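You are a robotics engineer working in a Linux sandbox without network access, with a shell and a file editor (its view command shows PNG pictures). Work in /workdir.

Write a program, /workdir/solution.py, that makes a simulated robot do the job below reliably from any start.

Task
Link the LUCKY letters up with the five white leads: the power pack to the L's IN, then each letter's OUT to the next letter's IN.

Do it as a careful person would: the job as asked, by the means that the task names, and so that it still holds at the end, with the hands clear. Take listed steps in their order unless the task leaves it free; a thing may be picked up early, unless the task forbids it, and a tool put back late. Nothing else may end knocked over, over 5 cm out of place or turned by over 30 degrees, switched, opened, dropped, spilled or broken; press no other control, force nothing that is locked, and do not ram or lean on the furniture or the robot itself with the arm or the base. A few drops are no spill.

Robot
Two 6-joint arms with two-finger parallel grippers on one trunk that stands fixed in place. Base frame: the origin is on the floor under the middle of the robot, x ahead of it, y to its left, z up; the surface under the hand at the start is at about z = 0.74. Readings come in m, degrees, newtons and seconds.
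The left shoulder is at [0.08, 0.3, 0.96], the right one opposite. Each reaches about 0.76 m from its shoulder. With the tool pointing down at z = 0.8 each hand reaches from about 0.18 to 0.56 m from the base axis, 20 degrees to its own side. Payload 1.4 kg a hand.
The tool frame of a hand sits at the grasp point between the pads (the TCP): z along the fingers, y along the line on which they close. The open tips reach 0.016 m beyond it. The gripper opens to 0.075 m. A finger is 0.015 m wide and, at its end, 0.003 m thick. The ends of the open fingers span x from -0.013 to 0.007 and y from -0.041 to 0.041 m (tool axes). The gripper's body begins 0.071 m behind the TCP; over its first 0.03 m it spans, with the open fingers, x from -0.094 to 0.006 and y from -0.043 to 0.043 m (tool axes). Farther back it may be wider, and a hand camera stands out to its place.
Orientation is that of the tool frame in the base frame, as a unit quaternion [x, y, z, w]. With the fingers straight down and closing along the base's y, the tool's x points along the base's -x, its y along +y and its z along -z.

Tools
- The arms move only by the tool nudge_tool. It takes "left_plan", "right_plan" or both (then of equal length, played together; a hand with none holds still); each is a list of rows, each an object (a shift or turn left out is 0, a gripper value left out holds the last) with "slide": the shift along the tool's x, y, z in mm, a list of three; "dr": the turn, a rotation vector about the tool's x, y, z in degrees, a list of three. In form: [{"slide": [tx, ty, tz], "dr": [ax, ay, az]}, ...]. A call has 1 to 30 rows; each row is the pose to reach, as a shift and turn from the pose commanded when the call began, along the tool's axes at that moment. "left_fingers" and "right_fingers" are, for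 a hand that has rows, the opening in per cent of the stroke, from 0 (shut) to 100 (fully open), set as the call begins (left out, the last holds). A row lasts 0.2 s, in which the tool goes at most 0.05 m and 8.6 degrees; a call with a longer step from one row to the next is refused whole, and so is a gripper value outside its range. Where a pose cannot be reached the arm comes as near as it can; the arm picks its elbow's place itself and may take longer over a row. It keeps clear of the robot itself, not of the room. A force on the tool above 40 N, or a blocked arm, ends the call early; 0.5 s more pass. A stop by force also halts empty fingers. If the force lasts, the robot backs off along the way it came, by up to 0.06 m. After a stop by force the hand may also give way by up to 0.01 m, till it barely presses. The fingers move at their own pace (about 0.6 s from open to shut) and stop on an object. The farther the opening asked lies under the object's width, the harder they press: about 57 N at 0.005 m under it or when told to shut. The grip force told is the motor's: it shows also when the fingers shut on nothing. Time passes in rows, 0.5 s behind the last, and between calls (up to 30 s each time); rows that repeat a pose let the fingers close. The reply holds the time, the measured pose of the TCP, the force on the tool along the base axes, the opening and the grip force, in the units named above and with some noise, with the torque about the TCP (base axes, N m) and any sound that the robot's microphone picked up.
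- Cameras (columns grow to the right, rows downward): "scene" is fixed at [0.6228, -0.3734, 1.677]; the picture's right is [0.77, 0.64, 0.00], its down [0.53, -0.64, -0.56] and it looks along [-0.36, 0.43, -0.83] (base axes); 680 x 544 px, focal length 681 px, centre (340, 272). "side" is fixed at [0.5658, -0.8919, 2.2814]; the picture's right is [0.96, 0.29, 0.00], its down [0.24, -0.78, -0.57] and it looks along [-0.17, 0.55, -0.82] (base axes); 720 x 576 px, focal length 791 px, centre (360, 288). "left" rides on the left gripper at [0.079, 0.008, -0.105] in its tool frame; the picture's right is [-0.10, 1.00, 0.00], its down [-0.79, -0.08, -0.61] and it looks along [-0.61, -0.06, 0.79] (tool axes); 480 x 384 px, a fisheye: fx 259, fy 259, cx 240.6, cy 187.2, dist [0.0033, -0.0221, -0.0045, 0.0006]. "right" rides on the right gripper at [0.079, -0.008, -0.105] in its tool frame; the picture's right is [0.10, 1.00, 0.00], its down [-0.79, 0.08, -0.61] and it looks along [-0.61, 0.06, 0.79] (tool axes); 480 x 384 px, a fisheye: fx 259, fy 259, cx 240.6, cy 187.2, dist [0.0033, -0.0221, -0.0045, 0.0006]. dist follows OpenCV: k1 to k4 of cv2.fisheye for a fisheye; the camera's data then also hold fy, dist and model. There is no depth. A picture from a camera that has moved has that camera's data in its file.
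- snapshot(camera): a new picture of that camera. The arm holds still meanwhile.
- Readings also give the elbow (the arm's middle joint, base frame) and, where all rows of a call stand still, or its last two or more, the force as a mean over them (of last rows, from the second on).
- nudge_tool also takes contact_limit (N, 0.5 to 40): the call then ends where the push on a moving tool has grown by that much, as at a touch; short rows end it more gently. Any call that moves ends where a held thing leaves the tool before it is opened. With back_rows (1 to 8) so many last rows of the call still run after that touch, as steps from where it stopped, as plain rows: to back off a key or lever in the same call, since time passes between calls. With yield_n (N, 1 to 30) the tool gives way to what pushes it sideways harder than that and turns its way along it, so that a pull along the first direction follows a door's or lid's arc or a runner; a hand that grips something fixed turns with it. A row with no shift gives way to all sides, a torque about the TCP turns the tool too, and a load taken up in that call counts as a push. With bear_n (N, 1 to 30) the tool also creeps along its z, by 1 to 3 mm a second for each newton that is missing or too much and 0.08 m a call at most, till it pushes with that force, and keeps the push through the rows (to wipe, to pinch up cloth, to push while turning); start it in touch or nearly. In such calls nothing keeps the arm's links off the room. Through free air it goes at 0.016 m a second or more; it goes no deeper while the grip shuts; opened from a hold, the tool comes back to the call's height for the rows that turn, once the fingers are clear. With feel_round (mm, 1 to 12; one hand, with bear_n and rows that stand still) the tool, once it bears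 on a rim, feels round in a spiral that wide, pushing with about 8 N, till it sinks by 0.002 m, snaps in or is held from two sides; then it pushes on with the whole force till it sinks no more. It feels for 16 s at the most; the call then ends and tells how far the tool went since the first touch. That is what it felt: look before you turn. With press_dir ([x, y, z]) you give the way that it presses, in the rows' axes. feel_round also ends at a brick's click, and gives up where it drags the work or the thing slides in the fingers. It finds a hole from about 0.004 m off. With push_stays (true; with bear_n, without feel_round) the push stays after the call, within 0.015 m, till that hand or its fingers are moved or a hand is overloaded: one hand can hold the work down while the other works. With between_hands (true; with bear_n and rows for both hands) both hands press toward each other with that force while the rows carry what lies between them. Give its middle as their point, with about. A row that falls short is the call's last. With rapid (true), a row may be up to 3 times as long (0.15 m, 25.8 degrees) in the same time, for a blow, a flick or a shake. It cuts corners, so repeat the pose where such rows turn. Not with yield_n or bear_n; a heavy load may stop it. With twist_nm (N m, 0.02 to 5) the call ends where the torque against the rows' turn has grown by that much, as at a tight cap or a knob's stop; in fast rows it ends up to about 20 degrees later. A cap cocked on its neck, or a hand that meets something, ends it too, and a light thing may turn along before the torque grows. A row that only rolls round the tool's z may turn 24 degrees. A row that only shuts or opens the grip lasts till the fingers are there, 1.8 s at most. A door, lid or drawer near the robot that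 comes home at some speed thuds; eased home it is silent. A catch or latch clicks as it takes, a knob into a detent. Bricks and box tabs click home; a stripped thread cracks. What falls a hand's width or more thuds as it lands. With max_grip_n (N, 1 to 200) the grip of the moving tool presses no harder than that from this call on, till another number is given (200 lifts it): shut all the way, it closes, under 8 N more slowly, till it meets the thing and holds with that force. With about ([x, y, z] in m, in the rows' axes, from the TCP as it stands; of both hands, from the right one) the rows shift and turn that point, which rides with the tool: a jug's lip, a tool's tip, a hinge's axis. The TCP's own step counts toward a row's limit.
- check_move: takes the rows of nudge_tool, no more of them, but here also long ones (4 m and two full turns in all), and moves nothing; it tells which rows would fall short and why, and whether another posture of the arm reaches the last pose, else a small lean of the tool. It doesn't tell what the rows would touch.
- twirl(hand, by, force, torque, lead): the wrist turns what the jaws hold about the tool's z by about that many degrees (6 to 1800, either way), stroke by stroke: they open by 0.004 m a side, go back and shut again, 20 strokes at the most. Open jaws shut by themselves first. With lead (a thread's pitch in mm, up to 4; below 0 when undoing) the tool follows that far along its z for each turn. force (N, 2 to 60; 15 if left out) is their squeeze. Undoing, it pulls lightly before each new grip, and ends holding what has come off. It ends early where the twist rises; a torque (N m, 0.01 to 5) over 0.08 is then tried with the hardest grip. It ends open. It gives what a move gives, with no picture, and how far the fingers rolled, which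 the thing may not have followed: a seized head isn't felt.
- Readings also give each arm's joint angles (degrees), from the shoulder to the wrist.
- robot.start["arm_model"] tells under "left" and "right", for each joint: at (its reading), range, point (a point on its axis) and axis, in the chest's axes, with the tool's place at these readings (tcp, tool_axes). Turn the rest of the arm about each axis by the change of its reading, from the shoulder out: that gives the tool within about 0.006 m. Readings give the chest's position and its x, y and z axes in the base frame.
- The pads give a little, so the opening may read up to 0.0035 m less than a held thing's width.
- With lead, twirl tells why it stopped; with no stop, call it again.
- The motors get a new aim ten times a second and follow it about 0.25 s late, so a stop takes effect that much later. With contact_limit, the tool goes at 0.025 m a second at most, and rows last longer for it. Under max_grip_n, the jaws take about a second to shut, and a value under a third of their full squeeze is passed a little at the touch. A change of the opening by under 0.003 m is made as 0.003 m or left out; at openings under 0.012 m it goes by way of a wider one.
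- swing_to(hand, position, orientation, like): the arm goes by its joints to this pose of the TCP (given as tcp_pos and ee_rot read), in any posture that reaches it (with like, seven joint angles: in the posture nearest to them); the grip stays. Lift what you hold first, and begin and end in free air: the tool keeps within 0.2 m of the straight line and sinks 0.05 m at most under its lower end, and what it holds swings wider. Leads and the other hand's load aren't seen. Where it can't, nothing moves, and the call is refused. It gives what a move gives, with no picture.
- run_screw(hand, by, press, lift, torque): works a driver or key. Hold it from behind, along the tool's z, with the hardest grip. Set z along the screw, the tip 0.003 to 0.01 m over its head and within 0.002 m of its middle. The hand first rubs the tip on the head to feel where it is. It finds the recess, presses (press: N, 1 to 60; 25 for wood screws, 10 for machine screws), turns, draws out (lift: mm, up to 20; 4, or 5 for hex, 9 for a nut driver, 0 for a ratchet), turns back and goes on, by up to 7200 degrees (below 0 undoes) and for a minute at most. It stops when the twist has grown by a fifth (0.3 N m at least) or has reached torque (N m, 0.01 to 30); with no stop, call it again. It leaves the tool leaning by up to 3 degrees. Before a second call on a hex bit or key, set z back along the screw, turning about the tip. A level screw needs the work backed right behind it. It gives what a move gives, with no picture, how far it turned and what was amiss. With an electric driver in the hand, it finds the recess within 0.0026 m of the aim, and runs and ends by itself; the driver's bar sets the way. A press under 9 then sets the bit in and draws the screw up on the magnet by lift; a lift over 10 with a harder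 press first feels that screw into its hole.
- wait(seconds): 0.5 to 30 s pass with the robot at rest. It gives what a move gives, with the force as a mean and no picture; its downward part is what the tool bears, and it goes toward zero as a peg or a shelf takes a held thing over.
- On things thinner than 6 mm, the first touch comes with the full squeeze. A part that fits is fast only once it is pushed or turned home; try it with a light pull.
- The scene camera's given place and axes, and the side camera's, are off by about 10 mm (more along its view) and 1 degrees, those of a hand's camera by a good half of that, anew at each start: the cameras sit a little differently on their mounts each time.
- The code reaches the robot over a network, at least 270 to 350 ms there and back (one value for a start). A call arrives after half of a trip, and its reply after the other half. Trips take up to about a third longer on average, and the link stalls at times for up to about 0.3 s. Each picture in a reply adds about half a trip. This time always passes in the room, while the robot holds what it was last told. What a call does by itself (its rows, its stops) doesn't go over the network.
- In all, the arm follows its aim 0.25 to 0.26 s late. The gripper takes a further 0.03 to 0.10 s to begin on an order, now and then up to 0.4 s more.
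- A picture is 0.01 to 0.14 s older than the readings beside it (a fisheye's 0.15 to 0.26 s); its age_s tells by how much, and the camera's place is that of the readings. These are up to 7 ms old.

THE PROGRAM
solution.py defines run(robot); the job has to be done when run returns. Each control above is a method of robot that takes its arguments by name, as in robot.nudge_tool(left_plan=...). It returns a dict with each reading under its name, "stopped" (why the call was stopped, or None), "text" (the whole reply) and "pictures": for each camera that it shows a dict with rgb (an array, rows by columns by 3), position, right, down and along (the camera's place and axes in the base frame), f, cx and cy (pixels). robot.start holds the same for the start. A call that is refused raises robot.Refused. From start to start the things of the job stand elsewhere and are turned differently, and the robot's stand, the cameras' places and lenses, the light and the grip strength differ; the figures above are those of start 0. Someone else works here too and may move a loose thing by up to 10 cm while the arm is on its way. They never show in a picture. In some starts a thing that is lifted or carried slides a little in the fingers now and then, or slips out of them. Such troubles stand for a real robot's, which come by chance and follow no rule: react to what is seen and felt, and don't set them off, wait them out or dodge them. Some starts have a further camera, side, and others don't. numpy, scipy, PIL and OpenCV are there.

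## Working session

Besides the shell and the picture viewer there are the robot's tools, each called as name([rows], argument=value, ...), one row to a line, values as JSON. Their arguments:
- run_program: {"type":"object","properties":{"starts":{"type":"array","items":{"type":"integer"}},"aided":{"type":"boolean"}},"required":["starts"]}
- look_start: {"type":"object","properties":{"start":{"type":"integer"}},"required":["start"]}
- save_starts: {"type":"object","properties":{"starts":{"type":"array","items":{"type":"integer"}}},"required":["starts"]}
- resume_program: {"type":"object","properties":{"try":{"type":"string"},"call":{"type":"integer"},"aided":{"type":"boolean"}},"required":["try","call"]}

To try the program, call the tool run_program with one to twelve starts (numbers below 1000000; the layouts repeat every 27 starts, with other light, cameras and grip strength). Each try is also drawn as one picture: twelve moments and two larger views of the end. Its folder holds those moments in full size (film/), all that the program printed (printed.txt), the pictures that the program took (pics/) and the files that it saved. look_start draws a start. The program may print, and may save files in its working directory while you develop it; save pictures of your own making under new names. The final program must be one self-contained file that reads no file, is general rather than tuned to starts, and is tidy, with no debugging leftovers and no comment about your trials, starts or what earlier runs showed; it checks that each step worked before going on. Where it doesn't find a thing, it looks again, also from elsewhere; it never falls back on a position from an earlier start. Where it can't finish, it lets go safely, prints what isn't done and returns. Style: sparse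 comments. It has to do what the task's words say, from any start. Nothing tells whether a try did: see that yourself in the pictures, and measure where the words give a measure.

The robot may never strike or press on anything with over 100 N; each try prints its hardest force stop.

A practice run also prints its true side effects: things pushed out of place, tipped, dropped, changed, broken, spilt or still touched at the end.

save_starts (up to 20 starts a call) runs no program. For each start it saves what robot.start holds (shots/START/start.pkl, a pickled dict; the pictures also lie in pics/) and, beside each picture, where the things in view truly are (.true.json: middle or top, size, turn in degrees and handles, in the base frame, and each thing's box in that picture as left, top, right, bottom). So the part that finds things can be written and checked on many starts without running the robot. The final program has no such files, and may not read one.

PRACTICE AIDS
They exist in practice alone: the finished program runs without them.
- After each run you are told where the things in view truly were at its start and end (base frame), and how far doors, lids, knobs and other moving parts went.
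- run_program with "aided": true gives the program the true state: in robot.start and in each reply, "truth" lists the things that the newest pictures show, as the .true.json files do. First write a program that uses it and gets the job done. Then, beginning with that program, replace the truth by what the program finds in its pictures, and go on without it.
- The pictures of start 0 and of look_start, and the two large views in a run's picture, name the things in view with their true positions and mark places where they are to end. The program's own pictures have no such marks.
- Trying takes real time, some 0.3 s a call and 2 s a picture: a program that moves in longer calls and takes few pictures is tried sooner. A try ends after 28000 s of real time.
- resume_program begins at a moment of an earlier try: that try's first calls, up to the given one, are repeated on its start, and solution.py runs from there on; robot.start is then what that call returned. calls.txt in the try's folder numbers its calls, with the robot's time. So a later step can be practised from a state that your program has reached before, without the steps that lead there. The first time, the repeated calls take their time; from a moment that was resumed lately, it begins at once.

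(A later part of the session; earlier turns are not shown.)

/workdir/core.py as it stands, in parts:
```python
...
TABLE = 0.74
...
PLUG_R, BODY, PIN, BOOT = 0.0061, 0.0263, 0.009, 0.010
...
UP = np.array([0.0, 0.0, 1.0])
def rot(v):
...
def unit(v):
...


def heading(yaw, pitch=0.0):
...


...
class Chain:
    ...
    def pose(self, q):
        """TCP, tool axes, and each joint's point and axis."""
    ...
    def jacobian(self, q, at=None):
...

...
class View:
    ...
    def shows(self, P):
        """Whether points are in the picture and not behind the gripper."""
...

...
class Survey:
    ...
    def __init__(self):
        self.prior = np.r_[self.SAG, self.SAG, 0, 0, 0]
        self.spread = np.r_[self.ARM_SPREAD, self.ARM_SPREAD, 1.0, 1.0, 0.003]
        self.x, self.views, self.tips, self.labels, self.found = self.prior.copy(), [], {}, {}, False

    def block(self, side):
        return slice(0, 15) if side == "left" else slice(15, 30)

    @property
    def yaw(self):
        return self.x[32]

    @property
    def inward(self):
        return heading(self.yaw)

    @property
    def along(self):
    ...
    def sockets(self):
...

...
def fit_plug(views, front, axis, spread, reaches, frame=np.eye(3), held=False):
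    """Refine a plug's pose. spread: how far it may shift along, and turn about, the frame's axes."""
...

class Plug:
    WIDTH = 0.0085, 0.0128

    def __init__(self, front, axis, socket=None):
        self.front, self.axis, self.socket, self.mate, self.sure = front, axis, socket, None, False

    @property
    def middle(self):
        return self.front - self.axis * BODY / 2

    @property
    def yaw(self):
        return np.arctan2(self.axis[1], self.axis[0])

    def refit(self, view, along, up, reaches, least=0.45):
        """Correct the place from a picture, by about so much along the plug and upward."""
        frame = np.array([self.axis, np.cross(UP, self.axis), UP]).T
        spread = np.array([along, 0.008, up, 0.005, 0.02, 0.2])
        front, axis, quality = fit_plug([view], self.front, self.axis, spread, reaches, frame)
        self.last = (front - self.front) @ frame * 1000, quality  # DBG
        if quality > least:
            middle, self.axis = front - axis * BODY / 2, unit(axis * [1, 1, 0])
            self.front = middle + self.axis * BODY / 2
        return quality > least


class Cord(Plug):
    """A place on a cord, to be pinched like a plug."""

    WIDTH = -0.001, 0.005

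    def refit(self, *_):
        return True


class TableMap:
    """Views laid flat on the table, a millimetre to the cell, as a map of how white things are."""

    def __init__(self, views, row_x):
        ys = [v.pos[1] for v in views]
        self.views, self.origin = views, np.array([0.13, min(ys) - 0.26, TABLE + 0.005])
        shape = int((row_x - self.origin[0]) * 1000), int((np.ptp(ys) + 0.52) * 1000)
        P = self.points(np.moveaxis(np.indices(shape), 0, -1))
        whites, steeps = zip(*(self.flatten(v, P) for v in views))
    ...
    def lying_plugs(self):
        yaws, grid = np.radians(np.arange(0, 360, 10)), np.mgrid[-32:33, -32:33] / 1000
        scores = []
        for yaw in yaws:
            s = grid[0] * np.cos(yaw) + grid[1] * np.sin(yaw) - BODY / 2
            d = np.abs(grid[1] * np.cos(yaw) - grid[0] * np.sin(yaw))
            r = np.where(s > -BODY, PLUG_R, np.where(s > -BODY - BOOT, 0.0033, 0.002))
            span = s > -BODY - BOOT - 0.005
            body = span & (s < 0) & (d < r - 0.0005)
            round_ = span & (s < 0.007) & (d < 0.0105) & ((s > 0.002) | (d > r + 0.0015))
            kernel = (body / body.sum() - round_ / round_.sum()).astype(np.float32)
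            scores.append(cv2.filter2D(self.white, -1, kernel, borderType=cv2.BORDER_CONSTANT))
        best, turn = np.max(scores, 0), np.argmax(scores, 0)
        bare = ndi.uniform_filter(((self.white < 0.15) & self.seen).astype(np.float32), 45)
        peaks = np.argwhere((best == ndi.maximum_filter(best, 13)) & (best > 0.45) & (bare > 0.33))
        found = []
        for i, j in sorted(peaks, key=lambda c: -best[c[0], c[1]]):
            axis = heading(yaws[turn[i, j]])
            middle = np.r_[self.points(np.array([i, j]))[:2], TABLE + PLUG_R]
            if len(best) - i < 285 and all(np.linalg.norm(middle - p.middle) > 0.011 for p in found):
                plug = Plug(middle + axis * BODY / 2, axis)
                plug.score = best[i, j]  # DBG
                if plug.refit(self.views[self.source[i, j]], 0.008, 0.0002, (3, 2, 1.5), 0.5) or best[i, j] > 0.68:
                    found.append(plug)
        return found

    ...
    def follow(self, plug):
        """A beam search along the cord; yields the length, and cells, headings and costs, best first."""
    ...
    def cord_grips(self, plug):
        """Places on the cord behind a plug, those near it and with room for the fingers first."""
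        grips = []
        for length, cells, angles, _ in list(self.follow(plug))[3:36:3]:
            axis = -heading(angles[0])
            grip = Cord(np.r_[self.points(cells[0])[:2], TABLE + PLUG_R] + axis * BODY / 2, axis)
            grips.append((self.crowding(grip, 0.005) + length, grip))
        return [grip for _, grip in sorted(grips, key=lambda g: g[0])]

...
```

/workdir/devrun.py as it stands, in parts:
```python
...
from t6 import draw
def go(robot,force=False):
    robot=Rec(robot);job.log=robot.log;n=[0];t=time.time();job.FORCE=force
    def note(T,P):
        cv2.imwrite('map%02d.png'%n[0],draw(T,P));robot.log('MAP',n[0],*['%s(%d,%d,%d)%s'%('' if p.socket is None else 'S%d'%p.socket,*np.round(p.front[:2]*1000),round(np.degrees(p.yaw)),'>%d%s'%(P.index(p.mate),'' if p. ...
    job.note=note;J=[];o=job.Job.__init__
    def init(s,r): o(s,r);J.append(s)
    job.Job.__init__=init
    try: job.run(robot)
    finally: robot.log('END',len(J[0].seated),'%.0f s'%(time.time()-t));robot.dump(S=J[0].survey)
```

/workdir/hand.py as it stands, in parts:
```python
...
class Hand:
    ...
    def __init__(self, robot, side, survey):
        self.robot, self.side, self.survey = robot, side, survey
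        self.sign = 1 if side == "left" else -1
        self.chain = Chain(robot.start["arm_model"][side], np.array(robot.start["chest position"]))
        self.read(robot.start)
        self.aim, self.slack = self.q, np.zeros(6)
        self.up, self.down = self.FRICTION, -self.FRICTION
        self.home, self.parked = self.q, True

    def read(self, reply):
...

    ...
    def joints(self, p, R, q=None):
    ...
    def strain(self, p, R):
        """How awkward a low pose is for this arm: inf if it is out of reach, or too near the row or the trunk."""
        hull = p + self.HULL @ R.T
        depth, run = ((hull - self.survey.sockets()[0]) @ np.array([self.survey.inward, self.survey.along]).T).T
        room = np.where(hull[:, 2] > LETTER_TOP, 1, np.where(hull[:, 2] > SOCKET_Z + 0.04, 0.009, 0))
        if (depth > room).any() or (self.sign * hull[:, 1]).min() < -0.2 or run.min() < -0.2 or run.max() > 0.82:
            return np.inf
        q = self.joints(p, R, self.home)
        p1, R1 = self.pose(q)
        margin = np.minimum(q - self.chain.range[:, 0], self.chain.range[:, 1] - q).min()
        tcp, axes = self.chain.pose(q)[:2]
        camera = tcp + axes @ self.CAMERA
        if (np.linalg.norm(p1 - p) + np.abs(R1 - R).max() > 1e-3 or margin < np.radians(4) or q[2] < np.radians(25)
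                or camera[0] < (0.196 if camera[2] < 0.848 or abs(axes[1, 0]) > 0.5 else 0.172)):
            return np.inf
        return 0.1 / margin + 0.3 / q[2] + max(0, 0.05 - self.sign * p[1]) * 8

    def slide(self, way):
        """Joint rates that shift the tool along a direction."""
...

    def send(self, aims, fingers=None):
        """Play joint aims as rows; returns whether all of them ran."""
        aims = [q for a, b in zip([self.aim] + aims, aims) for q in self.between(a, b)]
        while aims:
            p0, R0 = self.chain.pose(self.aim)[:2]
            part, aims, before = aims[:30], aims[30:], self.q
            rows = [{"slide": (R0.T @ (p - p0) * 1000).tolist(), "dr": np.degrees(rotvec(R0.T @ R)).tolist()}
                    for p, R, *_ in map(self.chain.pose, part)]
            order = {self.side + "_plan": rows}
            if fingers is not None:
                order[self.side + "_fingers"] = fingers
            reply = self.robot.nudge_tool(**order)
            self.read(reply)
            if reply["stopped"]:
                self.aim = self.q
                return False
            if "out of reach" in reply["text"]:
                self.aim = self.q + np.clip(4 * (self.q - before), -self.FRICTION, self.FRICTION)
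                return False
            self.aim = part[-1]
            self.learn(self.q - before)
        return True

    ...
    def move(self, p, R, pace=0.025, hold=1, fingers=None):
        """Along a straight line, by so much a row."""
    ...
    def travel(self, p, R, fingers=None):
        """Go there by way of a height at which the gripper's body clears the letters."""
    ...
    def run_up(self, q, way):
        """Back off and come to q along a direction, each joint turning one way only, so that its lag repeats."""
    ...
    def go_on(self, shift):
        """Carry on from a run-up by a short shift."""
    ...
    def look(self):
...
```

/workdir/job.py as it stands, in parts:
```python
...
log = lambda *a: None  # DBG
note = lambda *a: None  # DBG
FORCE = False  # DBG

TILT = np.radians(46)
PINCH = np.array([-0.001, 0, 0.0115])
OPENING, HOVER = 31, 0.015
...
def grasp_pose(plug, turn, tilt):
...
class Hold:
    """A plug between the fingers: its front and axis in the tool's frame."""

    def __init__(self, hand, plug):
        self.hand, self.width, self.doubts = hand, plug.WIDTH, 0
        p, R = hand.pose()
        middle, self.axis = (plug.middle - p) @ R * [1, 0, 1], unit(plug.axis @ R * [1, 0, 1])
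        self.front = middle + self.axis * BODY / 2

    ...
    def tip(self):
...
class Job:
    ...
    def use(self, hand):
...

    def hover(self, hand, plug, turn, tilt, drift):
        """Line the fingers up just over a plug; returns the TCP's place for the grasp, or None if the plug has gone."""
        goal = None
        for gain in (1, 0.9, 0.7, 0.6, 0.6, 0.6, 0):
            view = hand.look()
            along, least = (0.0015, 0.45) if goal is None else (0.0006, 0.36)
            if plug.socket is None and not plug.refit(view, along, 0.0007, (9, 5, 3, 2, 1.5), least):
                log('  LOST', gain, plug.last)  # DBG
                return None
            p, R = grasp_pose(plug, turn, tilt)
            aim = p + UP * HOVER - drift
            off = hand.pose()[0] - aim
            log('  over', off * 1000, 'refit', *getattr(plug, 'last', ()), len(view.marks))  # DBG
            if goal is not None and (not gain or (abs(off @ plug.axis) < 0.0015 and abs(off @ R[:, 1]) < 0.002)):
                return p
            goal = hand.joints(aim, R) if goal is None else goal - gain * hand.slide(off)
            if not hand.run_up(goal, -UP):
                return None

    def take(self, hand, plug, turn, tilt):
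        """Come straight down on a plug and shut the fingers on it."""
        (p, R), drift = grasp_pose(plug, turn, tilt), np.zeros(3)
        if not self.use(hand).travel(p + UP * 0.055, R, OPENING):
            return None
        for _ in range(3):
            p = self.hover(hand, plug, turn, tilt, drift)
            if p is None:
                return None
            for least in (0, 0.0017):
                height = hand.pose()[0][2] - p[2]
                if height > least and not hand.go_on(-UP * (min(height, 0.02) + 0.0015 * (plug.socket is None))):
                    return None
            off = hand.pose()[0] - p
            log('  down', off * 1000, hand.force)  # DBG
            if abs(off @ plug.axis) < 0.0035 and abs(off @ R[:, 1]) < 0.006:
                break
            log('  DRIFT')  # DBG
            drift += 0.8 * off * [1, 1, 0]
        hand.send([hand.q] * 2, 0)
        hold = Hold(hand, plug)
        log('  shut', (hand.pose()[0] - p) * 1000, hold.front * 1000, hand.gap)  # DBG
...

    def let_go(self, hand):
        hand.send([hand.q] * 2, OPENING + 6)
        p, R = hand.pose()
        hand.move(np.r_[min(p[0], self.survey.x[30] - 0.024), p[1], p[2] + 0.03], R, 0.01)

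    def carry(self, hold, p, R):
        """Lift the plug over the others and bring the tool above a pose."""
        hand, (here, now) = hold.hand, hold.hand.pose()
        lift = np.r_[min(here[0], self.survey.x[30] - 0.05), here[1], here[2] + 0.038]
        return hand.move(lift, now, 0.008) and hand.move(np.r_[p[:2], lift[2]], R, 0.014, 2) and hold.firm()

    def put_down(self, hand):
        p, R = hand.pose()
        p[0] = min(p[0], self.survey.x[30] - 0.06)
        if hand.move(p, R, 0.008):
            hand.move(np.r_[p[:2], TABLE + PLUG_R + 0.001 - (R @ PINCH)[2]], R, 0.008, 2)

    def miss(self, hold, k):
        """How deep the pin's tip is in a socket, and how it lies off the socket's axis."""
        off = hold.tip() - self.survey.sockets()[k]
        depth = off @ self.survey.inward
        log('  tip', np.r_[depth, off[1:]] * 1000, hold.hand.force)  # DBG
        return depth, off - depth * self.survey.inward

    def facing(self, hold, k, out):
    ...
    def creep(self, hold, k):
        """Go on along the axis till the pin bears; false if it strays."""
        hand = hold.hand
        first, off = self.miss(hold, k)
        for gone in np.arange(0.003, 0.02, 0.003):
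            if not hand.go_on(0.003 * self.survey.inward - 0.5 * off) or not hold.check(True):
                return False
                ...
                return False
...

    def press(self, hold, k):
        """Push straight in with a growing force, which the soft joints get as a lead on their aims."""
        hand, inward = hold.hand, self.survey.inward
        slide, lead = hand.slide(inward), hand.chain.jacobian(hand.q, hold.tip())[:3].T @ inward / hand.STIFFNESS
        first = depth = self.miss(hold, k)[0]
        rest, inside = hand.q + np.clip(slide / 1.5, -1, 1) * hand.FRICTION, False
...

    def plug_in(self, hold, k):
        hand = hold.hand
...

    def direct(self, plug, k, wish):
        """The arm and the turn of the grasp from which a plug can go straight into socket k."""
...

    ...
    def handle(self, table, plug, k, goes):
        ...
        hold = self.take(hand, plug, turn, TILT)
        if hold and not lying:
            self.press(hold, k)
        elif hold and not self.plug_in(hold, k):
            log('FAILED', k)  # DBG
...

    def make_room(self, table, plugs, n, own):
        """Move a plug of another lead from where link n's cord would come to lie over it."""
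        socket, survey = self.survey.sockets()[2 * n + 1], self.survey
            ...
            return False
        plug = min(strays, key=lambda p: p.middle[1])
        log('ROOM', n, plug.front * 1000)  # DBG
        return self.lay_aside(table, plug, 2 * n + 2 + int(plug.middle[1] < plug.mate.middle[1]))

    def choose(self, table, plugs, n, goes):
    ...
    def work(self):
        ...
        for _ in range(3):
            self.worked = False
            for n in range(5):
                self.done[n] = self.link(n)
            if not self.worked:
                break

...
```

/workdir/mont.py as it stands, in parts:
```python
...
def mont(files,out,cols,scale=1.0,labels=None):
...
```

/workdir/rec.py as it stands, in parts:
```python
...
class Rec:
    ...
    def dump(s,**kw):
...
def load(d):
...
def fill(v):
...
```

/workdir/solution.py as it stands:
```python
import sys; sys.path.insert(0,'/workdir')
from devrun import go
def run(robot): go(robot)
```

```bash
cd /workdir; cat > t10.py <<'E'
import rec,re,glob,sys,numpy as np,pickle
from core import *
from multiprocessing import Pool
def arr(s): return np.array(s.split(),float)
def grasps(d):
    L=rec.load(d);V={v.call:v for v in L['views']};g=None;out=[];prev=''
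    for l in open(d+'/out.txt'):
        m=re.search(r'direct (\d) \[(.*?)\] yaw',l)
        if m: g=dict(d=d[5:],z=arr(m[2])[2],held=[],ok=False);out.append(g)
        if g is None: continue
        if 'DETOUR' in l: g=None;continue
        m=re.search(r'down \[(.*?)\]',l)
        if m: g['down']=arr(m[1])/1000
        m=re.search(r'shut \[(.*?)\] \[(.*?)\]',l)
        if m: g['shut']=arr(m[1])/1000;g['f0']=arr(m[2])/1000
        m=re.search(r'\[(\d+)\]    held',l)
        if m: g['held'].append((V[int(m[1])],not(len(g['held'])<2 or 'run up' in prev)))
        if 'narrow' not in l: prev=l
    return [g for g in out if g['held'] and g['z']<750]
def check(view,F,A,touching,mode):
    frame=view.axes@np.array([A,[0,1,0],np.cross(A,[0,1,0])]).T
    front,axis=view.tcp+view.axes@F,frame[:,0]
    spread=np.array([1e-4,0.002,0.002,0.001,0.04,0.01])
    fit=fit_plug([view],front,axis,spread,(2,1.5),frame,True)
    if mode==0:
        if fit[2]<.8:
            w=fit_plug([view],front,axis,spread,(4,2,1.5),frame,True);fit=w if w[2]>fit[2]+.1 else fit
        if fit[2]<.6 and not touching:
            slid=[fit_plug([view],front+axis*by,axis,spread*2,(8,4,2,1.5),frame,True) for by in(0,-.005,.005)]
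            fit=next((f for f in slid if f[2]>.78 and f[1]@axis>np.cos(np.radians(7))),fit)
    elif fit[2]<.8:
        sh=(0,-.0015,.0015) if touching else (0,-.0015,.0015,-.003,.003,-.005,.005)
        o=[fit_plug([view],front+frame[:,2]*by,axis,spread,(3,2,1.5),frame,True) for by in sh]
        sc=[f[2]-.06-15*abs(by)-1.5*np.linalg.norm(f[1]-axis) for f,by in zip(o,sh)];b=int(np.argmax(sc))
        if sc[b]>fit[2]: fit=o[b]
    if fit[2]>.52: F,A=(fit[0]-view.tcp)@view.axes,fit[1]@view.axes
    return F,A,fit[2]
def job(d):
    res=[]
    for g in grasps(d):
        R=g['held'][0][0].axes;a=unit(np.cross(R[:,1],UP));a*=np.sign(a@R[:,2]);r={}
        for name,mode,mix in(('old',0,0),('new',1,0),('newdown',1,1),('newhalf',1,.6)):
            F,A=g['f0']+mix*((g['shut']-g['down'])@R)*[1,0,1],unit(a@R*[1,0,1]);o=[]
            for v,t in g['held']:
                F,A,q=check(rec.fill(v),F,A,t,mode);o.append((q,np.degrees(np.arctan2(A[0],A[2])),*(F+A*PIN)*1000,t))
            r[name]=np.array(o)
        res.append((g['d'],g['held'][0][0].call,r))
    return res
if __name__=='__main__':
    D=sorted(sum((glob.glob('runs/%s*'%a) for a in sys.argv[1:]),[]))
    R=sum(Pool(4).map(job,D),[]);pickle.dump(R,open('t10.pkl','wb'))
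    for n in R[0][2]:
        q=np.concatenate([r[2][n][:,0] for r in R]);p=np.concatenate([r[2][n][:,1] for r in R]);q0=np.array([r[2][n][0,0] for r in R])
        j=np.concatenate([np.linalg.norm(np.diff(r[2][n][:,2:5],axis=0),axis=1) for r in R])
        print(n,'q %.3f q0 %.3f low %d pitch %.2f sd %.2f out %d jumps %.2f big %d'%(q.mean(),q0.mean(),(q<.55).sum(),p.mean(),p.std(),(abs(p+44)>4).sum(),j.mean(),(j>1.5).sum()))
    for d,c,r in R:
        if any(abs(r[n][:,1]+44).max()>4.5 for n in r):
            print(d,c)
            for n in r: print('   %8s'%n,*['%.0f/%.2f'%(x[1],x[0]) for x in r[n]])
E
nproc; time OMP_NUM_THREADS=1 python3 t10.py 014 015 016 017 018
```

```text
2
old q 0.894 q0 0.817 low 52 pitch -43.85 sd 1.41 out 45 jumps 0.39 big 24
new q 0.898 q0 0.823 low 42 pitch -43.85 sd 1.38 out 46 jumps 0.39 big 24
newdown q 0.890 q0 0.812 low 41 pitch -44.06 sd 1.32 out 34 jumps 0.40 big 25
newhalf q 0.893 q0 0.818 low 40 pitch -43.98 sd 1.33 out 41 jumps 0.40 big 26
015_start26 368
        old -42/0.45 -42/0.45 -42/0.45 -42/0.41 -42/0.36 -40/0.62 -39/0.67 -40/0.61 -40/0.66 -40/0.61 -40/0.61 -40/0.58 -40/0.58
        new -40/0.62 -39/0.65 -38/0.65 -39/0.57 -39/0.57 -39/0.64 -39/0.66 -39/0.69 -40/0.66 -40/0.64 -40/0.61 -40/0.58 -40/0.58
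    newdown -40/0.66 -39/0.66 -39/0.59 -39/0.60 -39/0.67 -39/0.71 -39/0.65 -39/0.65 -39/0.68 -40/0.61 -40/0.61 -40/0.61 -40/0.60
    newhalf -41/0.57 -39/0.65 -39/0.61 -40/0.70 -39/0.67 -39/0.73 -39/0.69 -40/0.66 -39/0.68 -40/0.59 -40/0.61 -40/0.61 -40/0.62
015_start3 326
        old -39/0.83 -38/1.00 -39/1.00 -39/0.97 -39/1.00 -40/1.00 -39/1.00 -40/1.00 -39/1.00
        new -39/0.83 -38/1.00 -39/1.00 -39/0.97 -39/1.00 -40/1.00 -39/1.00 -40/1.00 -39/1.00
    newdown -39/0.77 -39/1.00 -40/1.00 -40/1.00 -40/1.00 -40/1.00 -40/1.00 -40/1.00 -40/1.00
    newhalf -40/0.73 -39/1.00 -40/1.00 -40/0.97 -39/1.00 -40/1.00 -40/1.00 -40/1.00 -40/1.00
015_start7 524
        old -44/0.59 -41/0.80 -41/0.93 -38/0.73 -38/0.73 -38/0.80 -38/0.76 -38/0.87
        new -44/0.59 -41/0.80 -41/0.93 -38/0.73 -38/0.73 -38/0.80 -38/0.76 -38/0.87
    newdown -44/0.59 -42/0.75 -41/0.93 -39/0.70 -39/0.70 -39/0.80 -38/0.76 -39/0.80
    newhalf -44/0.59 -42/0.80 -41/0.93 -39/0.73 -39/0.70 -38/0.80 -38/0.76 -39/0.83
016_start30 291
        old -43/0.81 -43/1.00 -40/0.93 -40/0.91 -40/0.96 -39/1.00 -40/0.96
        new -43/0.81 -43/1.00 -40/0.93 -40/0.91 -40/0.96 -39/1.00 -40/0.95
    newdown -43/0.94 -44/1.00 -40/0.93 -40/0.97 -40/0.97 -40/1.00 -41/0.99
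    newhalf -42/0.92 -43/1.00 -40/0.95 -40/0.96 -40/0.96 -40/1.00 -40/0.98
016_start30 358
        old -42/0.94 -44/0.83 -43/1.00 -39/0.87 -38/0.90 -37/0.90 -35/0.93
        new -42/0.94 -44/0.83 -43/1.00 -39/0.87 -38/0.90 -37/0.90 -35/0.93
    newdown -43/0.93 -44/0.77 -43/1.00 -40/0.80 -39/0.79 -39/0.87 -35/1.00
    newhalf -43/0.94 -44/0.80 -43/1.00 -39/0.83 -39/0.87 -38/0.86 -36/1.00
017_start49 391
        old -44/0.89 -44/0.98 -49/0.81 -52/0.82
        new -44/0.89 -44/0.98 -44/0.97 -45/0.96
    newdown -44/0.89 -44/0.98 -45/0.97 -45/0.96
    newhalf -44/0.89 -44/0.98 -45/0.97 -45/0.96
018_start34 358
        old -42/0.93 -42/0.87 -42/0.90 -43/0.87 -39/0.60 -38/0.75 -38/0.75 -38/0.75 -38/0.75
        new -42/0.93 -42/0.87 -42/0.90 -43/0.87 -38/0.75 -38/0.75 -38/0.75 -38/0.75 -38/0.75
    newdown -42/0.80 -42/0.90 -43/0.80 -43/0.80 -42/0.73 -42/0.79 -40/0.75 -38/0.83 -38/0.75
    newhalf -42/0.93 -42/0.93 -43/0.87 -43/0.87 -42/0.60 -42/0.73 -39/0.75 -38/0.87 -38/0.75
018_start34 397
        old -35/0.64 -35/0.50
        new -43/0.81 -43/0.67
    newdown -43/0.77 -43/0.73
    newhalf -43/0.80 -43/0.80
018_start34 492
        old -42/0.77 -42/0.90 -42/0.90 -38/0.87 -38/0.75 -38/0.87 -38/0.87 -38/0.87
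        new -42/0.77 -42/0.90 -42/0.90 -38/0.87 -38/0.75 -38/0.87 -38/0.87 -38/0.87
    newdown -43/0.88 -43/0.93 -43/0.93 -39/0.83 -39/0.87 -39/0.87 -39/0.87 -39/0.87
    newhalf -42/0.80 -42/0.90 -42/0.90 -39/0.87 -39/0.87 -39/0.87 -39/0.75 -39/0.87
real	0m48.817s
user	1m25.822s
sys	0m2.229s
```

```bash
cd /workdir; python3 - <<'E'
import rec,cv2,numpy as np
from mont import mont
L=rec.load('runs/018_start33');V={v.call:v for v in L['views']}
ims=[];lab=[]
for c in (292,297,301,304):
    v=V[c];im=cv2.imread(v.file)
    im=im[20:240,100:380]
    ims.append(cv2.resize(im,None,fx=2,fy=2,interpolation=cv2.INTER_CUBIC));lab.append(str(c))
mont(ims,'v/a.png',2,1,lab)
E
```

```text
(no output)
```

View /workdir/v/a.png

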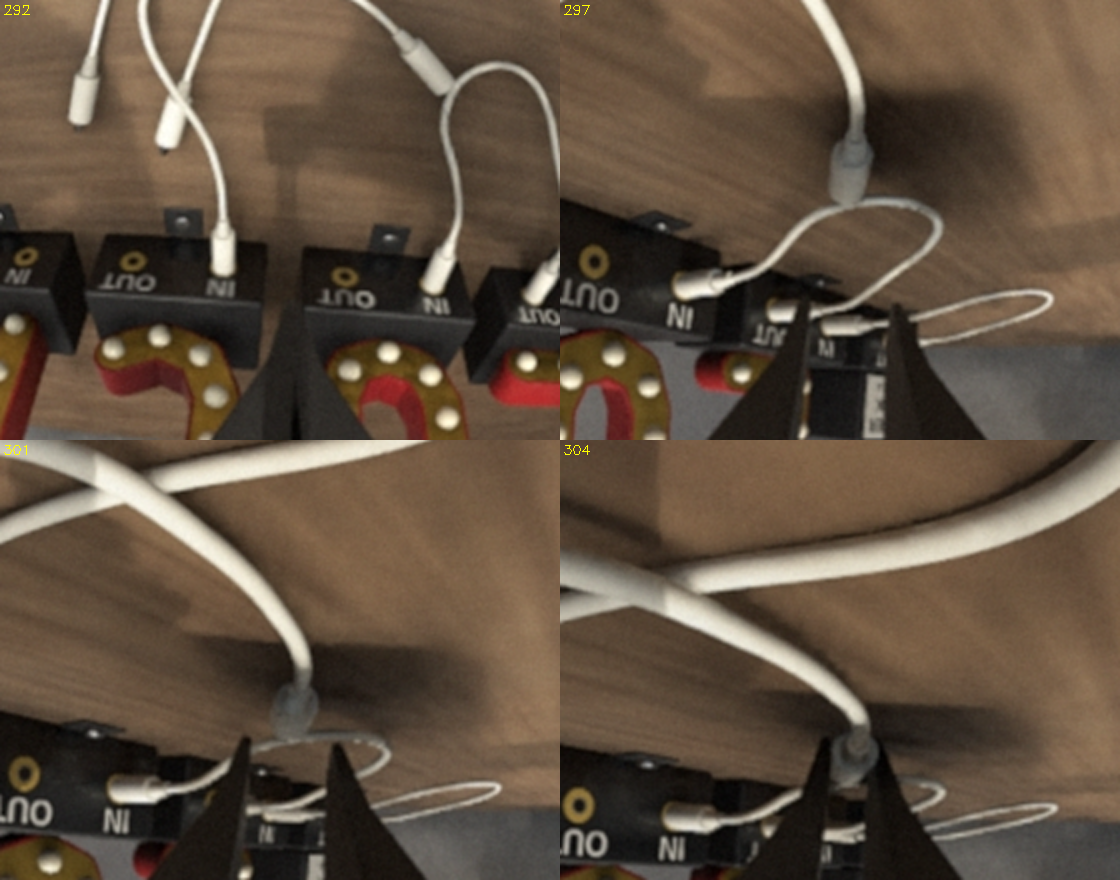

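```bash
cd /workdir; python3 - <<'E'
def sub(s,a,b):
    assert s.count(a)==1,(s.count(a),a)
    return s.replace(a,b)
s=open('core.py').read()
a=s.index('class Plug:');b=s.index('class TableMap:')
s=s[:a]+'''class Plug:
    WIDTH = 0.0085, 0.0128

    def __init__(self, front, axis, socket=None):
        self.front, self.axis, self.socket = front, axis, socket
        self.mate, self.sure, self.views = None, False, []

    @property
    def middle(self):
        return self.front - self.axis * BODY / 2

    @property
    def yaw(self):
        return np.arctan2(self.axis[1], self.axis[0])

    @property
    def pitch(self):
        return np.arcsin(self.axis[2])

    def refit(self, view, along, up, reaches, least):
        """Correct the place from a picture, by about so much along the plug and upward."""
        spread = np.array([along, 0.008, up, 0.005, 0.02, 0.2])
        front, axis, quality = fit_plug([view], self.front, self.axis, spread, reaches, rot(UP * self.yaw))
        self.last = (front - self.front) @ rot(UP * self.yaw) * 1000, quality  # DBG
        if quality > least:
            self.axis = heading(np.arctan2(axis[1], axis[0]), self.pitch)
            self.front = front + (self.axis - axis) * BODY / 2
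        return quality > least

    def refit_tipped(self, view):
        """Fit the plug to this picture and the map's together, for its cord may hold it off the table."""
        ray, fits = self.views[0].pos - self.middle, []
        spread = np.array([0.004, 0.004, 0.004, 0.005, 0.2, 0.2])
        for pitch in np.radians([-10, -25]):
            axis = heading(self.yaw, pitch)
            middle = self.middle + ray / ray[2] * (TABLE + PLUG_R - axis[2] * BODY / 2 - self.middle[2])
            fits.append(fit_plug([view] + self.views, middle + axis * BODY / 2, axis, spread, (6, 4, 3, 2, 1.5), rot(UP * self.yaw)))
        front, axis, quality = max(fits, key=lambda f: f[2])
        self.last = 'TIPPED', (front - self.front) * 1000, np.degrees(np.arcsin(axis[2])).round(), quality  # DBG
        if quality > 0.78:
            self.front, self.axis = front, axis
        return quality > 0.78

    def find_again(self, view, first):
        """Follow the plug in a close picture; false if it isn't there any more."""
        reaches = 9, 5, 3, 2, 1.5
        if not first:
            return self.refit(view, 0.0006, 0.0007, reaches, 0.36)
        return (self.refit(view, 0.0015, 0.0007, reaches, 0.75) or self.refit_tipped(view)
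                or self.refit(view, 0.0015, 0.0007, reaches, 0.45))


class Cord(Plug):
    """A place on a cord, to be pinched like a plug."""

    WIDTH = -0.001, 0.0075

    def find_again(self, view, first):
        return True


'''+s[b:]
s=sub(s,'''                plug = Plug(middle + axis * BODY / 2, axis)
''','''                plug, source = Plug(middle + axis * BODY / 2, axis), self.views[self.source[i, j]]
                ends = plug.front - np.outer([0, BODY], axis)
                plug.views = [source] + [v for v in self.views if v is not source and v.shows(ends).all()][:2]
''')
s=sub(s,"plug.refit(self.views[self.source[i, j]], 0.008","plug.refit(source, 0.008")
s=sub(s,"list(self.follow(plug))[3:36:3]","list(self.follow(plug))[5:36:3]")
open('core.py','w').write(s)

s=open('hand.py').read()
s=sub(s,"self.home, self.parked = self.q, True","self.home, self.parked, self.barred = self.q, True, []")
s=sub(s,'''        q = self.joints(p, R, self.home)
''','''        if any(np.linalg.norm(p - p0) < 0.012 and np.abs(R - R0).max() < 0.3 for p0, R0 in self.barred):
            return np.inf
        q = self.joints(p, R, self.home)
''')
open('hand.py','w').write(s)

s=open('job.py').read()
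a=s.index('    def __init__(self, hand, plug):');b=s.index('    @property\n    def tilt')
s=s[:a]+'''    def __init__(self, hand, plug, p, R):
        self.hand, self.width, self.doubts = hand, plug.WIDTH, 0
        middle, self.axis = (plug.middle - p) @ R * [1, 0, 1], unit(plug.axis @ R * [1, 0, 1])
        self.front = middle + self.axis * BODY / 2

    def firm(self):
        return self.width[0] < self.hand.gap < self.width[1]

    def check(self, touching=False):
        """Look at the plug again; false if it has left the fingers, has turned in them or can't be made out."""
        view = self.hand.look()
        if not self.firm():
            log('   gap', self.hand.gap)  # DBG
            return False
        frame = view.axes @ np.array([self.axis, [0, 1, 0], np.cross(self.axis, [0, 1, 0])]).T
        front, axis = view.tcp + view.axes @ self.front, frame[:, 0]
        spread = np.array([1e-4, 0.002, 0.002, 0.001, 0.04, 0.01])
        fit = fit_plug([view], front, axis, spread, (2, 1.5), frame, True)
        best = fit[2]
        for slid in () if best > 0.8 else (0, -0.0015, 0.0015, -0.003, 0.003, -0.005, 0.005)[:3 if touching else 7]:
            other = fit_plug([view], front + frame[:, 2] * slid, axis, spread, (3, 2, 1.5), frame, True)
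            score = other[2] - 0.06 - 15 * abs(slid) - 1.5 * np.linalg.norm(other[1] - axis)
            if score > best:
                if abs(slid) > 0.002: log('   SLID', slid, best)  # DBG
                best, fit = score, other
        log('   held', (fit[0] - view.tcp) @ view.axes * 1000, np.degrees([np.arctan2(*(fit[1] @ view.axes)[[0, 2]]), (fit[1] @ view.axes)[1]]), 'q %.2f gap %.1f marks %d' % (fit[2], self.hand.gap * 1000, len(view.marks)))  # DBG
        if fit[2] > 0.52:
            self.front, self.axis, self.doubts = (fit[0] - view.tcp) @ view.axes, fit[1] @ view.axes, 0
        elif not touching:
            self.doubts += 1
        return touching or self.doubts < 4 and abs(self.tilt - TILT) < np.radians(7)

'''+s[b:]
a=s.index('    def hover(');b=s.index('    def let_go(')
s=s[:a]+'''    def hover(self, hand, plug, turn, tilt, drift):
        """Line the fingers up just over a plug; returns the TCP's place for the grasp, or None if the plug has gone."""
        goal = None
        for gain in (1, 0.9, 0.7, 0.6, 0.6, 0.6, 0):
            view = hand.look()
            if plug.socket is None and not plug.find_again(view, goal is None):
                log('  LOST', gain, plug.last)  # DBG
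                return None
            if goal is None and plug.pitch < 0 and np.isfinite(hand.strain(*grasp_pose(plug, turn, tilt + plug.pitch))):
                tilt += plug.pitch
            p, R = grasp_pose(plug, turn, tilt)
            aim = p + UP * HOVER - drift
            off = hand.pose()[0] - aim
            log('  over', off * 1000, 'refit', *getattr(plug, 'last', ()), len(view.marks))  # DBG
            if goal is not None and (not gain or (abs(off @ heading(plug.yaw)) < 0.0015 and abs(off @ R[:, 1]) < 0.002)):
                return p
            goal = hand.joints(aim, R) if goal is None else goal - gain * hand.slide(off)
            if not hand.run_up(goal, -UP):
                hand.barred.append((p, R))
                return None

    def take(self, hand, plug, turn, tilt):
        """Come straight down on a plug and shut the fingers on it."""
        (p, R), drift = grasp_pose(plug, turn, tilt), np.zeros(3)
        if not self.use(hand).travel(p + UP * 0.055, R, OPENING):
            hand.barred.append((p, R))
            return None
        for _ in range(3):
            p = self.hover(hand, plug, turn, tilt, drift)
            if p is None:
                return None
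            for least in (0, 0.0017):
                height = hand.pose()[0][2] - p[2]
                if height > least and not hand.go_on(-UP * (min(height, 0.02) + 0.0015 * (plug.socket is None))):
                    return None
            off = hand.pose()[0] - p
            log('  down', off * 1000, hand.force)  # DBG
            if abs(off @ heading(plug.yaw)) < 0.0035 and abs(off @ R[:, 1]) < 0.006:
                break
            log('  DRIFT')  # DBG
            drift += 0.8 * off * [1, 1, 0]
        hand.send([hand.q] * 2, 0)
        shut, R = hand.pose()
        hold = Hold(hand, plug, (p + off + shut) / 2, R)
        log('  shut', (hand.pose()[0] - p) * 1000, hold.front * 1000, hand.gap)  # DBG
        return hold if hold.firm() else None

'''+s[b:]
a=s.index('    def carry(');b=s.index('    def miss(')
s=s[:a]+'''    def carry(self, hold, p, R):
        """Draw the plug out from under any cord, lift it over the others and bring the tool above a pose."""
        hand, (here, now) = hold.hand, hold.hand.pose()
        back = here - 0.017 * unit(now @ hold.axis * [1, 1, 0]) + 0.002 * UP
        if NOBACK and len(self.pushed) == 5 and not getattr(self, 'pulled', 0): back = back * 9  # DBG
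        if np.isfinite(hand.strain(back, now)):
            hand.move(back, now, 0.006)
        here = hand.pose()[0]
        lift = np.r_[min(here[0], self.survey.x[30] - 0.05), here[1], TABLE + 0.052]
        return hand.move(lift, now, 0.008) and hand.move(np.r_[p[:2], lift[2]], R, 0.014, 2) and hold.firm()

    def put_down(self, hand, clear=0.075):
        p, R = hand.pose()
        p[0] = min(p[0], self.survey.x[30] - clear)
        if hand.move(p, R, 0.008):
            hand.move(np.r_[p[:2], TABLE + PLUG_R + 0.001 - (R @ PINCH)[2]], R, 0.008, 2)

'''+s[b:]
s=sub(s,"FORCE = False  # DBG","FORCE = NOBACK = False  # DBG")
s=sub(s,'''        slide, lead = hand.slide(inward), hand.chain.jacobian(hand.q, hold.tip())[:3].T @ inward / hand.STIFFNESS
''','''        slide, lead = hand.slide(inward), hand.lead(inward, hold.tip())
''')
a=s.index('    def plug_in(');b=s.index('    def direct(')
s=s[:a]+'''    def pull_out(self, hold, k):
        """Draw a plug that won't go home straight out, and lay it down well away from what was in its way."""
        hand, outward = hold.hand, -self.survey.inward
        rest, lead = hand.q + hand.slide(outward * 0.004), hand.lead(outward, hold.tip())
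        self.pulled = True  # DBG
        for force in range(4, 30, 4):
            log('  pull', force)  # DBG
            if not hand.send([rest + lead * force] * 2) or not hold.firm():
                break
            if self.miss(hold, k)[0] < -0.002:
                self.pushed.discard(k)
                break
        hand.send([(hand.aim + hand.q) / 2, hand.q, hand.q])
        if k not in self.pushed:
            self.put_down(hand, 0.11)

    def plug_in(self, hold, k):
        hand, inward = hold.hand, self.survey.inward
        if not (hold.check() and self.carry(hold, *self.facing(hold, k, 0.022))
                and hand.move(*self.facing(hold, k, 0.016), 0.008) and hold.check()):
            return False
        goal = hand.joints(*self.facing(hold, k, 0.008))
        for gain in (0.9,) + (0.6,) * 9:
            log('  run up')  # DBG
            if not hand.run_up(goal, inward) or not hold.check():
                return False
            depth, off = self.miss(hold, k)
            if depth < -0.016:
                return False
            goal = goal - gain * hand.slide(off + inward * (depth + 0.007))
            if np.linalg.norm(off) < 0.0012 and self.creep(hold, k) and self.press(hold, k):
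                return True
        return False

'''+s[b:]
s=sub(s,"np.arange(0.003, 0.02, 0.003)","np.arange(0.003, 0.023, 0.003)")
s=sub(s,'''        if hold and not lying:
            self.press(hold, k)
''','''        if hold and not lying and goes % 3 == 2 and (self.survey.sockets()[k] - plug.front) @ plug.axis > 0.0012:
            self.pull_out(hold, k)
        elif hold and not lying:
            self.press(hold, k)
''')
s=sub(s,'''        plug = min(strays, key=lambda p: p.middle[1])
''','''        plug = min(strays, key=lambda p: p.middle[1])
        if plug.middle[1] > plug.mate.middle[1] > survey.sockets()[2 * n + 2, 1] - 0.04:
            plug = plug.mate
''')
s=sub(s,'''"""Move a plug of another lead from where link n's cord would come to lie over it."""''','''"""Move a plug of another lead, without crossing that lead, from where link n's cord would come to lie over it."""''')
open('job.py','w').write(s)
s=open('hand.py').read()
s=sub(s,'''    def send(self''','''    def lead(self, force, at):
        """How far the aims must lead the soft joints for the tool to press with a force at a point."""
        return self.chain.jacobian(self.q, at)[:3].T @ force / self.STIFFNESS

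    def send(self''')
open('hand.py','w').write(s)
s=open('job.py').read()
s=sub(s,'''"""Push straight in with a growing force, which the soft joints get as a lead on their aims."""''','''"""Push straight in with a growing force, till the plug snaps home."""''')
open('job.py','w').write(s)
s=open('devrun.py').read()
s=sub(s,"def go(robot,force=False):","def go(robot,force=False,noback=False):\n    job.NOBACK=noback")
open('devrun.py','w').write(s)
s=open('summ.py').read().replace("'narrow'","'SLID','TIPPED','  pull'");open('summ.py','w').write(s)
E
printf "import sys; sys.path.insert(0,'/workdir')\nfrom devrun import go\ndef run(robot): go(robot,False,True)\n" > solution.py; python3 -c "import job"; grep -n "def handle" -A22 job.py
```

```text
346:    def handle(self, table, plug, k, goes):
347-        """One go at bringing a plug to socket k, varied by the goes before; false if no arm can take it."""
348-        way, lying = self.direct(plug, k, np.radians([0, 0, 0, 20, -20][goes % 5])), plug.socket is None
349-        doubtful = k ^ 1 in self.pushed and not plug.sure and goes < 2
350-        if FORCE and lying and goes == 0 and k % 2 == 0 and self.lay_aside(table, plug, k, True): return True  # DBG
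351-        if lying and (not way or doubtful or goes % 3 == 2) and self.lay_aside(table, plug, k, goes in (3, 5, 8)):
352-            return True
353-        if not way:
354-            return False
355-        hand, turn = way
356-        hold = self.take(hand, plug, turn, TILT)
357-        if hold and not lying and goes % 3 == 2 and (self.survey.sockets()[k] - plug.front) @ plug.axis > 0.0012:
358-            self.pull_out(hold, k)
359-        elif hold and not lying:
360-            self.press(hold, k)
361-        elif hold and not self.plug_in(hold, k):
362-            log('FAILED', k)  # DBG
363-            self.put_down(hand)
364-        self.let_go(hand)
365-        return True
366-
367-    def make_room(self, table, plugs, n, own):
368-        """Move a plug of another lead, without crossing that lead, from where link n's cord would come to lie over it."""
```

```bash
cd /workdir; python3 - <<'E'
s=open('job.py').read()
s=s.replace("here[1], TABLE + 0.052]","here[1], here[2] + 0.036]")
s=s.replace('''            self.worked = False
            for n in range(5):''','''            self.worked = False
            for hand in self.hands:
                hand.barred.clear()
            for n in range(5):''')
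open('job.py','w').write(s)
E
python3 -c "import job"
```

```text
(no output)
```

run_program(starts=[33,34,13,20])

```text
start 33: the program ran to its end; ended at 920 s after 570 calls; force stops 0; side effects: none; picture: runs/019_start33/film.png
truly, at the start (base frame, m): link lead middle [0.252, 0.064, 0.743]; barrel plug middle [0.303, 0.133, 0.746], turned -53.0 degrees; barrel plug middle [0.332, 0.095, 0.746], turned -53.0 degrees; link lead middle [0.326, 0.048, 0.743]; barrel plug middle [0.41, 0.08, 0.746], turned -101.0 degrees; barrel plug middle [0.401, 0.033, 0.746], turned -101.0 degrees; link lead middle [0.293, -0.057, 0.743]; barrel plug middle [0.378, -0.048, 0.746], turned -100.0 degrees; barrel plug middle [0.37, -0.096, 0.746], turned -100.0 degrees; link lead middle [0.354, -0.154, 0.743]; barrel plug middle [0.44, -0.156, 0.746], turned -107.0 degrees; barrel plug middle [0.426, -0.202, 0.746], turned -107.0 degrees; link lead middle [0.287, -0.368, 0.743]; barrel plug middle [0.358, -0.32, 0.746], turned -72.0 degrees; barrel plug middle [0.373, -0.365, 0.746], turned -72.0 degrees; peg board middle [0.425, -0.625, 0.856], turned 0.0 degrees
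truly, at the end (base frame, m): link lead middle [0.431, 0.164, 0.755]; barrel plug middle [0.511, 0.205, 0.766], turned -90.0 degrees; barrel plug middle [0.511, 0.122, 0.766], turned -90.0 degrees; link lead middle [0.454, -0.002, 0.769]; barrel plug middle [0.511, 0.068, 0.766], turned -90.0 degrees; barrel plug middle [0.511, -0.003, 0.766], turned -91.0 degrees; link lead middle [0.43, -0.093, 0.755]; barrel plug middle [0.511, -0.057, 0.766], turned -89.0 degrees; barrel plug middle [0.511, -0.128, 0.766], turned -90.0 degrees; link lead middle [0.43, -0.218, 0.754]; barrel plug middle [0.511, -0.182, 0.766], turned -90.0 degrees; barrel plug middle [0.511, -0.253, 0.766], turned -90.0 degrees; link lead middle [0.43, -0.342, 0.754]; barrel plug middle [0.511, -0.307, 0.766], turned -90.0 degrees; barrel plug middle [0.511, -0.378, 0.766], turned -90.0 degrees; peg board middle [0.425, -0.625, 0.856], turned 0.0 degrees

start 34: the program ran to its end; ended at 902 s after 566 calls; force stops 0; side effects: none; picture: runs/019_start34/film.png
truly, at the start (base frame, m): link lead middle [0.365, 0.11, 0.743]; barrel plug middle [0.425, 0.172, 0.746], turned -59.0 degrees; barrel plug middle [0.449, 0.131, 0.746], turned -59.0 degrees; link lead middle [0.323, 0.026, 0.743]; barrel plug middle [0.407, 0.043, 0.746], turned -94.0 degrees; barrel plug middle [0.404, -0.005, 0.746], turned -94.0 degrees; link lead middle [0.266, -0.077, 0.743]; barrel plug middle [0.334, -0.025, 0.746], turned -68.0 degrees; barrel plug middle [0.352, -0.069, 0.746], turned -68.0 degrees; link lead middle [0.267, -0.162, 0.743]; barrel plug middle [0.349, -0.186, 0.746], turned -122.0 degrees; barrel plug middle [0.324, -0.226, 0.746], turned -122.0 degrees;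 link lead middle [0.303, -0.259, 0.743]; barrel plug middle [0.388, -0.238, 0.746], turned -100.0 degrees; barrel plug middle [0.38, -0.285, 0.746], turned -100.0 degrees; peg board middle [0.375, -0.625, 0.856], turned 0.0 degrees
truly, at the end (base frame, m): link lead middle [0.38, 0.163, 0.754]; barrel plug middle [0.461, 0.205, 0.766], turned -90.0 degrees; barrel plug middle [0.461, 0.122, 0.766], turned -90.0 degrees; link lead middle [0.38, 0.032, 0.754]; barrel plug middle [0.461, 0.068, 0.766], turned -91.0 degrees; barrel plug middle [0.461, -0.003, 0.766], turned -90.0 degrees; link lead middle [0.38, -0.093, 0.754]; barrel plug middle [0.461, -0.057, 0.765], turned -90.0 degrees; barrel plug middle [0.461, -0.128, 0.766], turned -90.0 degrees; link lead middle [0.38, -0.218, 0.754]; barrel plug middle [0.461, -0.182, 0.766], turned -90.0 degrees; barrel plug middle [0.461, -0.253, 0.766], turned -90.0 degrees; link lead middle [0.381, -0.352, 0.754]; barrel plug middle [0.461, -0.307, 0.766], turned -90.0 degrees; barrel plug middle [0.461, -0.378, 0.765], turned -90.0 degrees; peg board middle [0.375, -0.625, 0.856], turned 0.0 degrees

start 13: the program ran to its end; ended at 932 s after 565 calls; force stops 0; side effects: none; picture: runs/019_start13/film.png
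truly, at the start (base frame, m): link lead middle [0.234, 0.172, 0.743]; barrel plug middle [0.317, 0.196, 0.746], turned -89.0 degrees; barrel plug middle [0.317, 0.148, 0.746], turned -89.0 degrees; link lead middle [0.258, 0.094, 0.743]; barrel plug middle [0.341, 0.071, 0.746], turned -122.0 degrees; barrel plug middle [0.316, 0.03, 0.746], turned -122.0 degrees; link lead middle [0.299, -0.045, 0.743]; barrel plug middle [0.385, -0.049, 0.746], turned -109.0 degrees; barrel plug middle [0.37, -0.094, 0.746], turned -108.0 degrees; link lead middle [0.335, -0.274, 0.743]; barrel plug middle [0.4, -0.217, 0.746], turned -64.0 degrees; barrel plug middle [0.42, -0.26, 0.746], turned -65.0 degrees; link lead middle [0.311, -0.322, 0.744]; barrel plug middle [0.395, -0.341, 0.746], turned -117.0 degrees; barrel plug middle [0.373, -0.383, 0.746], turned -118.0 degrees; peg board middle [0.375, -0.625, 0.856], turned 0.0 degrees
truly, at the end (base frame, m): link lead middle [0.381, 0.163, 0.754]; barrel plug middle [0.461, 0.205, 0.766], turned -90.0 degrees; barrel plug middle [0.461, 0.122, 0.766], turned -90.0 degrees; link lead middle [0.38, 0.034, 0.755]; barrel plug middle [0.461, 0.068, 0.766], turned -91.0 degrees; barrel plug middle [0.461, -0.003, 0.766], turned -91.0 degrees; link lead middle [0.38, -0.093, 0.754]; barrel plug middle [0.461, -0.057, 0.766], turned -90.0 degrees; barrel plug middle [0.461, -0.128, 0.766], turned -90.0 degrees; link lead middle [0.38, -0.217, 0.753]; barrel plug middle [0.461, -0.182, 0.766], turned -90.0 degrees; barrel plug middle [0.461, -0.253, 0.766], turned -90.0 degrees; link lead middle [0.38, -0.342, 0.753]; barrel plug middle [0.461, -0.307, 0.766], turned -90.0 degrees; barrel plug middle [0.461, -0.378, 0.766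], turned -90.0 degrees; peg board middle [0.375, -0.625, 0.856], turned 0.0 degrees

start 20: the program ran to its end; ended at 799 s after 500 calls; force stops 0; side effects: none; picture: runs/019_start20/film.png
truly, at the start (base frame, m): link lead middle [0.371, 0.22, 0.743]; barrel plug middle [0.454, 0.243, 0.746], turned -91.0 degrees; barrel plug middle [0.453, 0.195, 0.746], turned -91.0 degrees; link lead middle [0.415, -0.006, 0.743]; barrel plug middle [0.471, 0.059, 0.746], turned -57.0 degrees; barrel plug middle [0.497, 0.019, 0.746], turned -57.0 degrees; link lead middle [0.285, -0.107, 0.743]; barrel plug middle [0.365, -0.076, 0.746], turned -85.0 degrees; barrel plug middle [0.37, -0.123, 0.746], turned -85.0 degrees; link lead middle [0.345, -0.222, 0.747]; barrel plug middle [0.411, -0.182, 0.746], turned 127.0 degrees; barrel plug middle [0.427, -0.242, 0.746], turned 70.0 degrees; link lead middle [0.356, -0.294, 0.743]; barrel plug middle [0.441, -0.309, 0.746], turned -115.0 degrees; barrel plug middle [0.419, -0.352, 0.746], turned -116.0 degrees; peg board middle [0.425, -0.625, 0.856], turned 0.0 degrees
truly, at the end (base frame, m): link lead middle [0.431, 0.163, 0.754]; barrel plug middle [0.511, 0.205, 0.766], turned -90.0 degrees; barrel plug middle [0.511, 0.122, 0.766], turned -90.0 degrees; link lead middle [0.43, 0.033, 0.754]; barrel plug middle [0.511, 0.068, 0.766], turned -90.0 degrees; barrel plug middle [0.511, -0.003, 0.766], turned -90.0 degrees; link lead middle [0.43, -0.092, 0.755]; barrel plug middle [0.511, -0.057, 0.766], turned -90.0 degrees; barrel plug middle [0.511, -0.128, 0.766], turned -90.0 degrees; link lead middle [0.437, -0.219, 0.76]; barrel plug middle [0.511, -0.182, 0.766], turned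 90.0 degrees; barrel plug middle [0.511, -0.253, 0.766], turned 90.0 degrees; link lead middle [0.43, -0.343, 0.754]; barrel plug middle [0.511, -0.307, 0.766], turned -90.0 degrees; barrel plug middle [0.511, -0.378, 0.766], turned -90.0 degrees; peg board middle [0.425, -0.625, 0.856], turned 0.0 degrees
```

```bash
cd /workdir; python3 summ.py 019; grep -n "pull\|ROOM\|DETOUR\|FAILED\|SLID\|TIPPED\|SHORT\|LOST" runs/019_*/out.txt | cut -c6-190 | head -50; ls runs/019_start20/film | tail -4
```

```text
019_start13 ['[565] END 10 1012 s'] MAP=21 over=41 run up=22 DETOUR=1 DRIFT=1 ?=3 out [-0.7, -0.8, -0.7, -0.7, -0.1, -0.5, -0.4, -0.5, -0.2, -0.7]
019_start20 ['[500] END 10 851 s'] MAP=20 over=30 run up=11 TIPPED=1 out [-0.2, -0.4, 0.0, -0.4, -0.3, -0.9, -0.4, -0.8, -0.5, -0.7]
019_start33 ['[570] END 10 1049 s'] MAP=23 over=41 run up=20 DETOUR=2 SHORT=1 out [-0.3, -0.5, -0.1, -0.4, -0.3, -0.7, -0.5, -0.9, -0.8, -0.6]
019_start34 ['[566] END 10 988 s'] MAP=23 over=34 run up=17 DETOUR=2 SHORT=1 ROOM=2 out [-0.8, -0.0, -0.4, -0.4, 0.1, -0.4, -0.6, -0.1, -0.3, -0.1]
019_start13/out.txt:6:[38] DETOUR Plug [316.22 194.36 746.1 ] left [ 0. 15.  0.] [400.2  203.04 746.1 ]
019_start20/out.txt:297:[350]   over [ 0.3   1.25 33.01] refit TIPPED [-0.65  1.03  0.7 ] -12.0 0.95773494 4
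019_start33/out.txt:6:[40] SHORT n: row 1 (row 1: the arm would meet the robot's body; short by 0.009 m and 0.0 degrees)
019_start33/out.txt:9:[46] DETOUR Plug [308.86 140.06 746.1 ] left [ 0. 15.  0.] [459.47 203.24 746.1 ]
019_start33/out.txt:17:[67] DETOUR Plug [371.41  92.77 746.09] left [ 0. 15.  0.] [459.24 120.24 746.1 ]
019_start34/out.txt:256:[307] ROOM 3 [ 390.67 -288.46  746.09]
019_start34/out.txt:257:[307] DETOUR Plug [ 390.67 -288.46  746.09] right [ 0. 15.  0.] [ 411.35 -378.93  746.1 ]
019_start34/out.txt:265:[328] ROOM 3 [ 394.26 -240.98  746.09]
019_start34/out.txt:266:[328] DETOUR Plug [ 394.26 -240.98  746.09] right [ 0. 15.  0.] [ 411.37 -307.93  746.1 ]
019_start34/out.txt:274:[349] SHORT n: row 1 (row 1: the arm would meet the robot's body; short by 0.007 m and 1.0 degrees)
08_469s.png
09_645s.png
10_716s.png
11_799s.png
```

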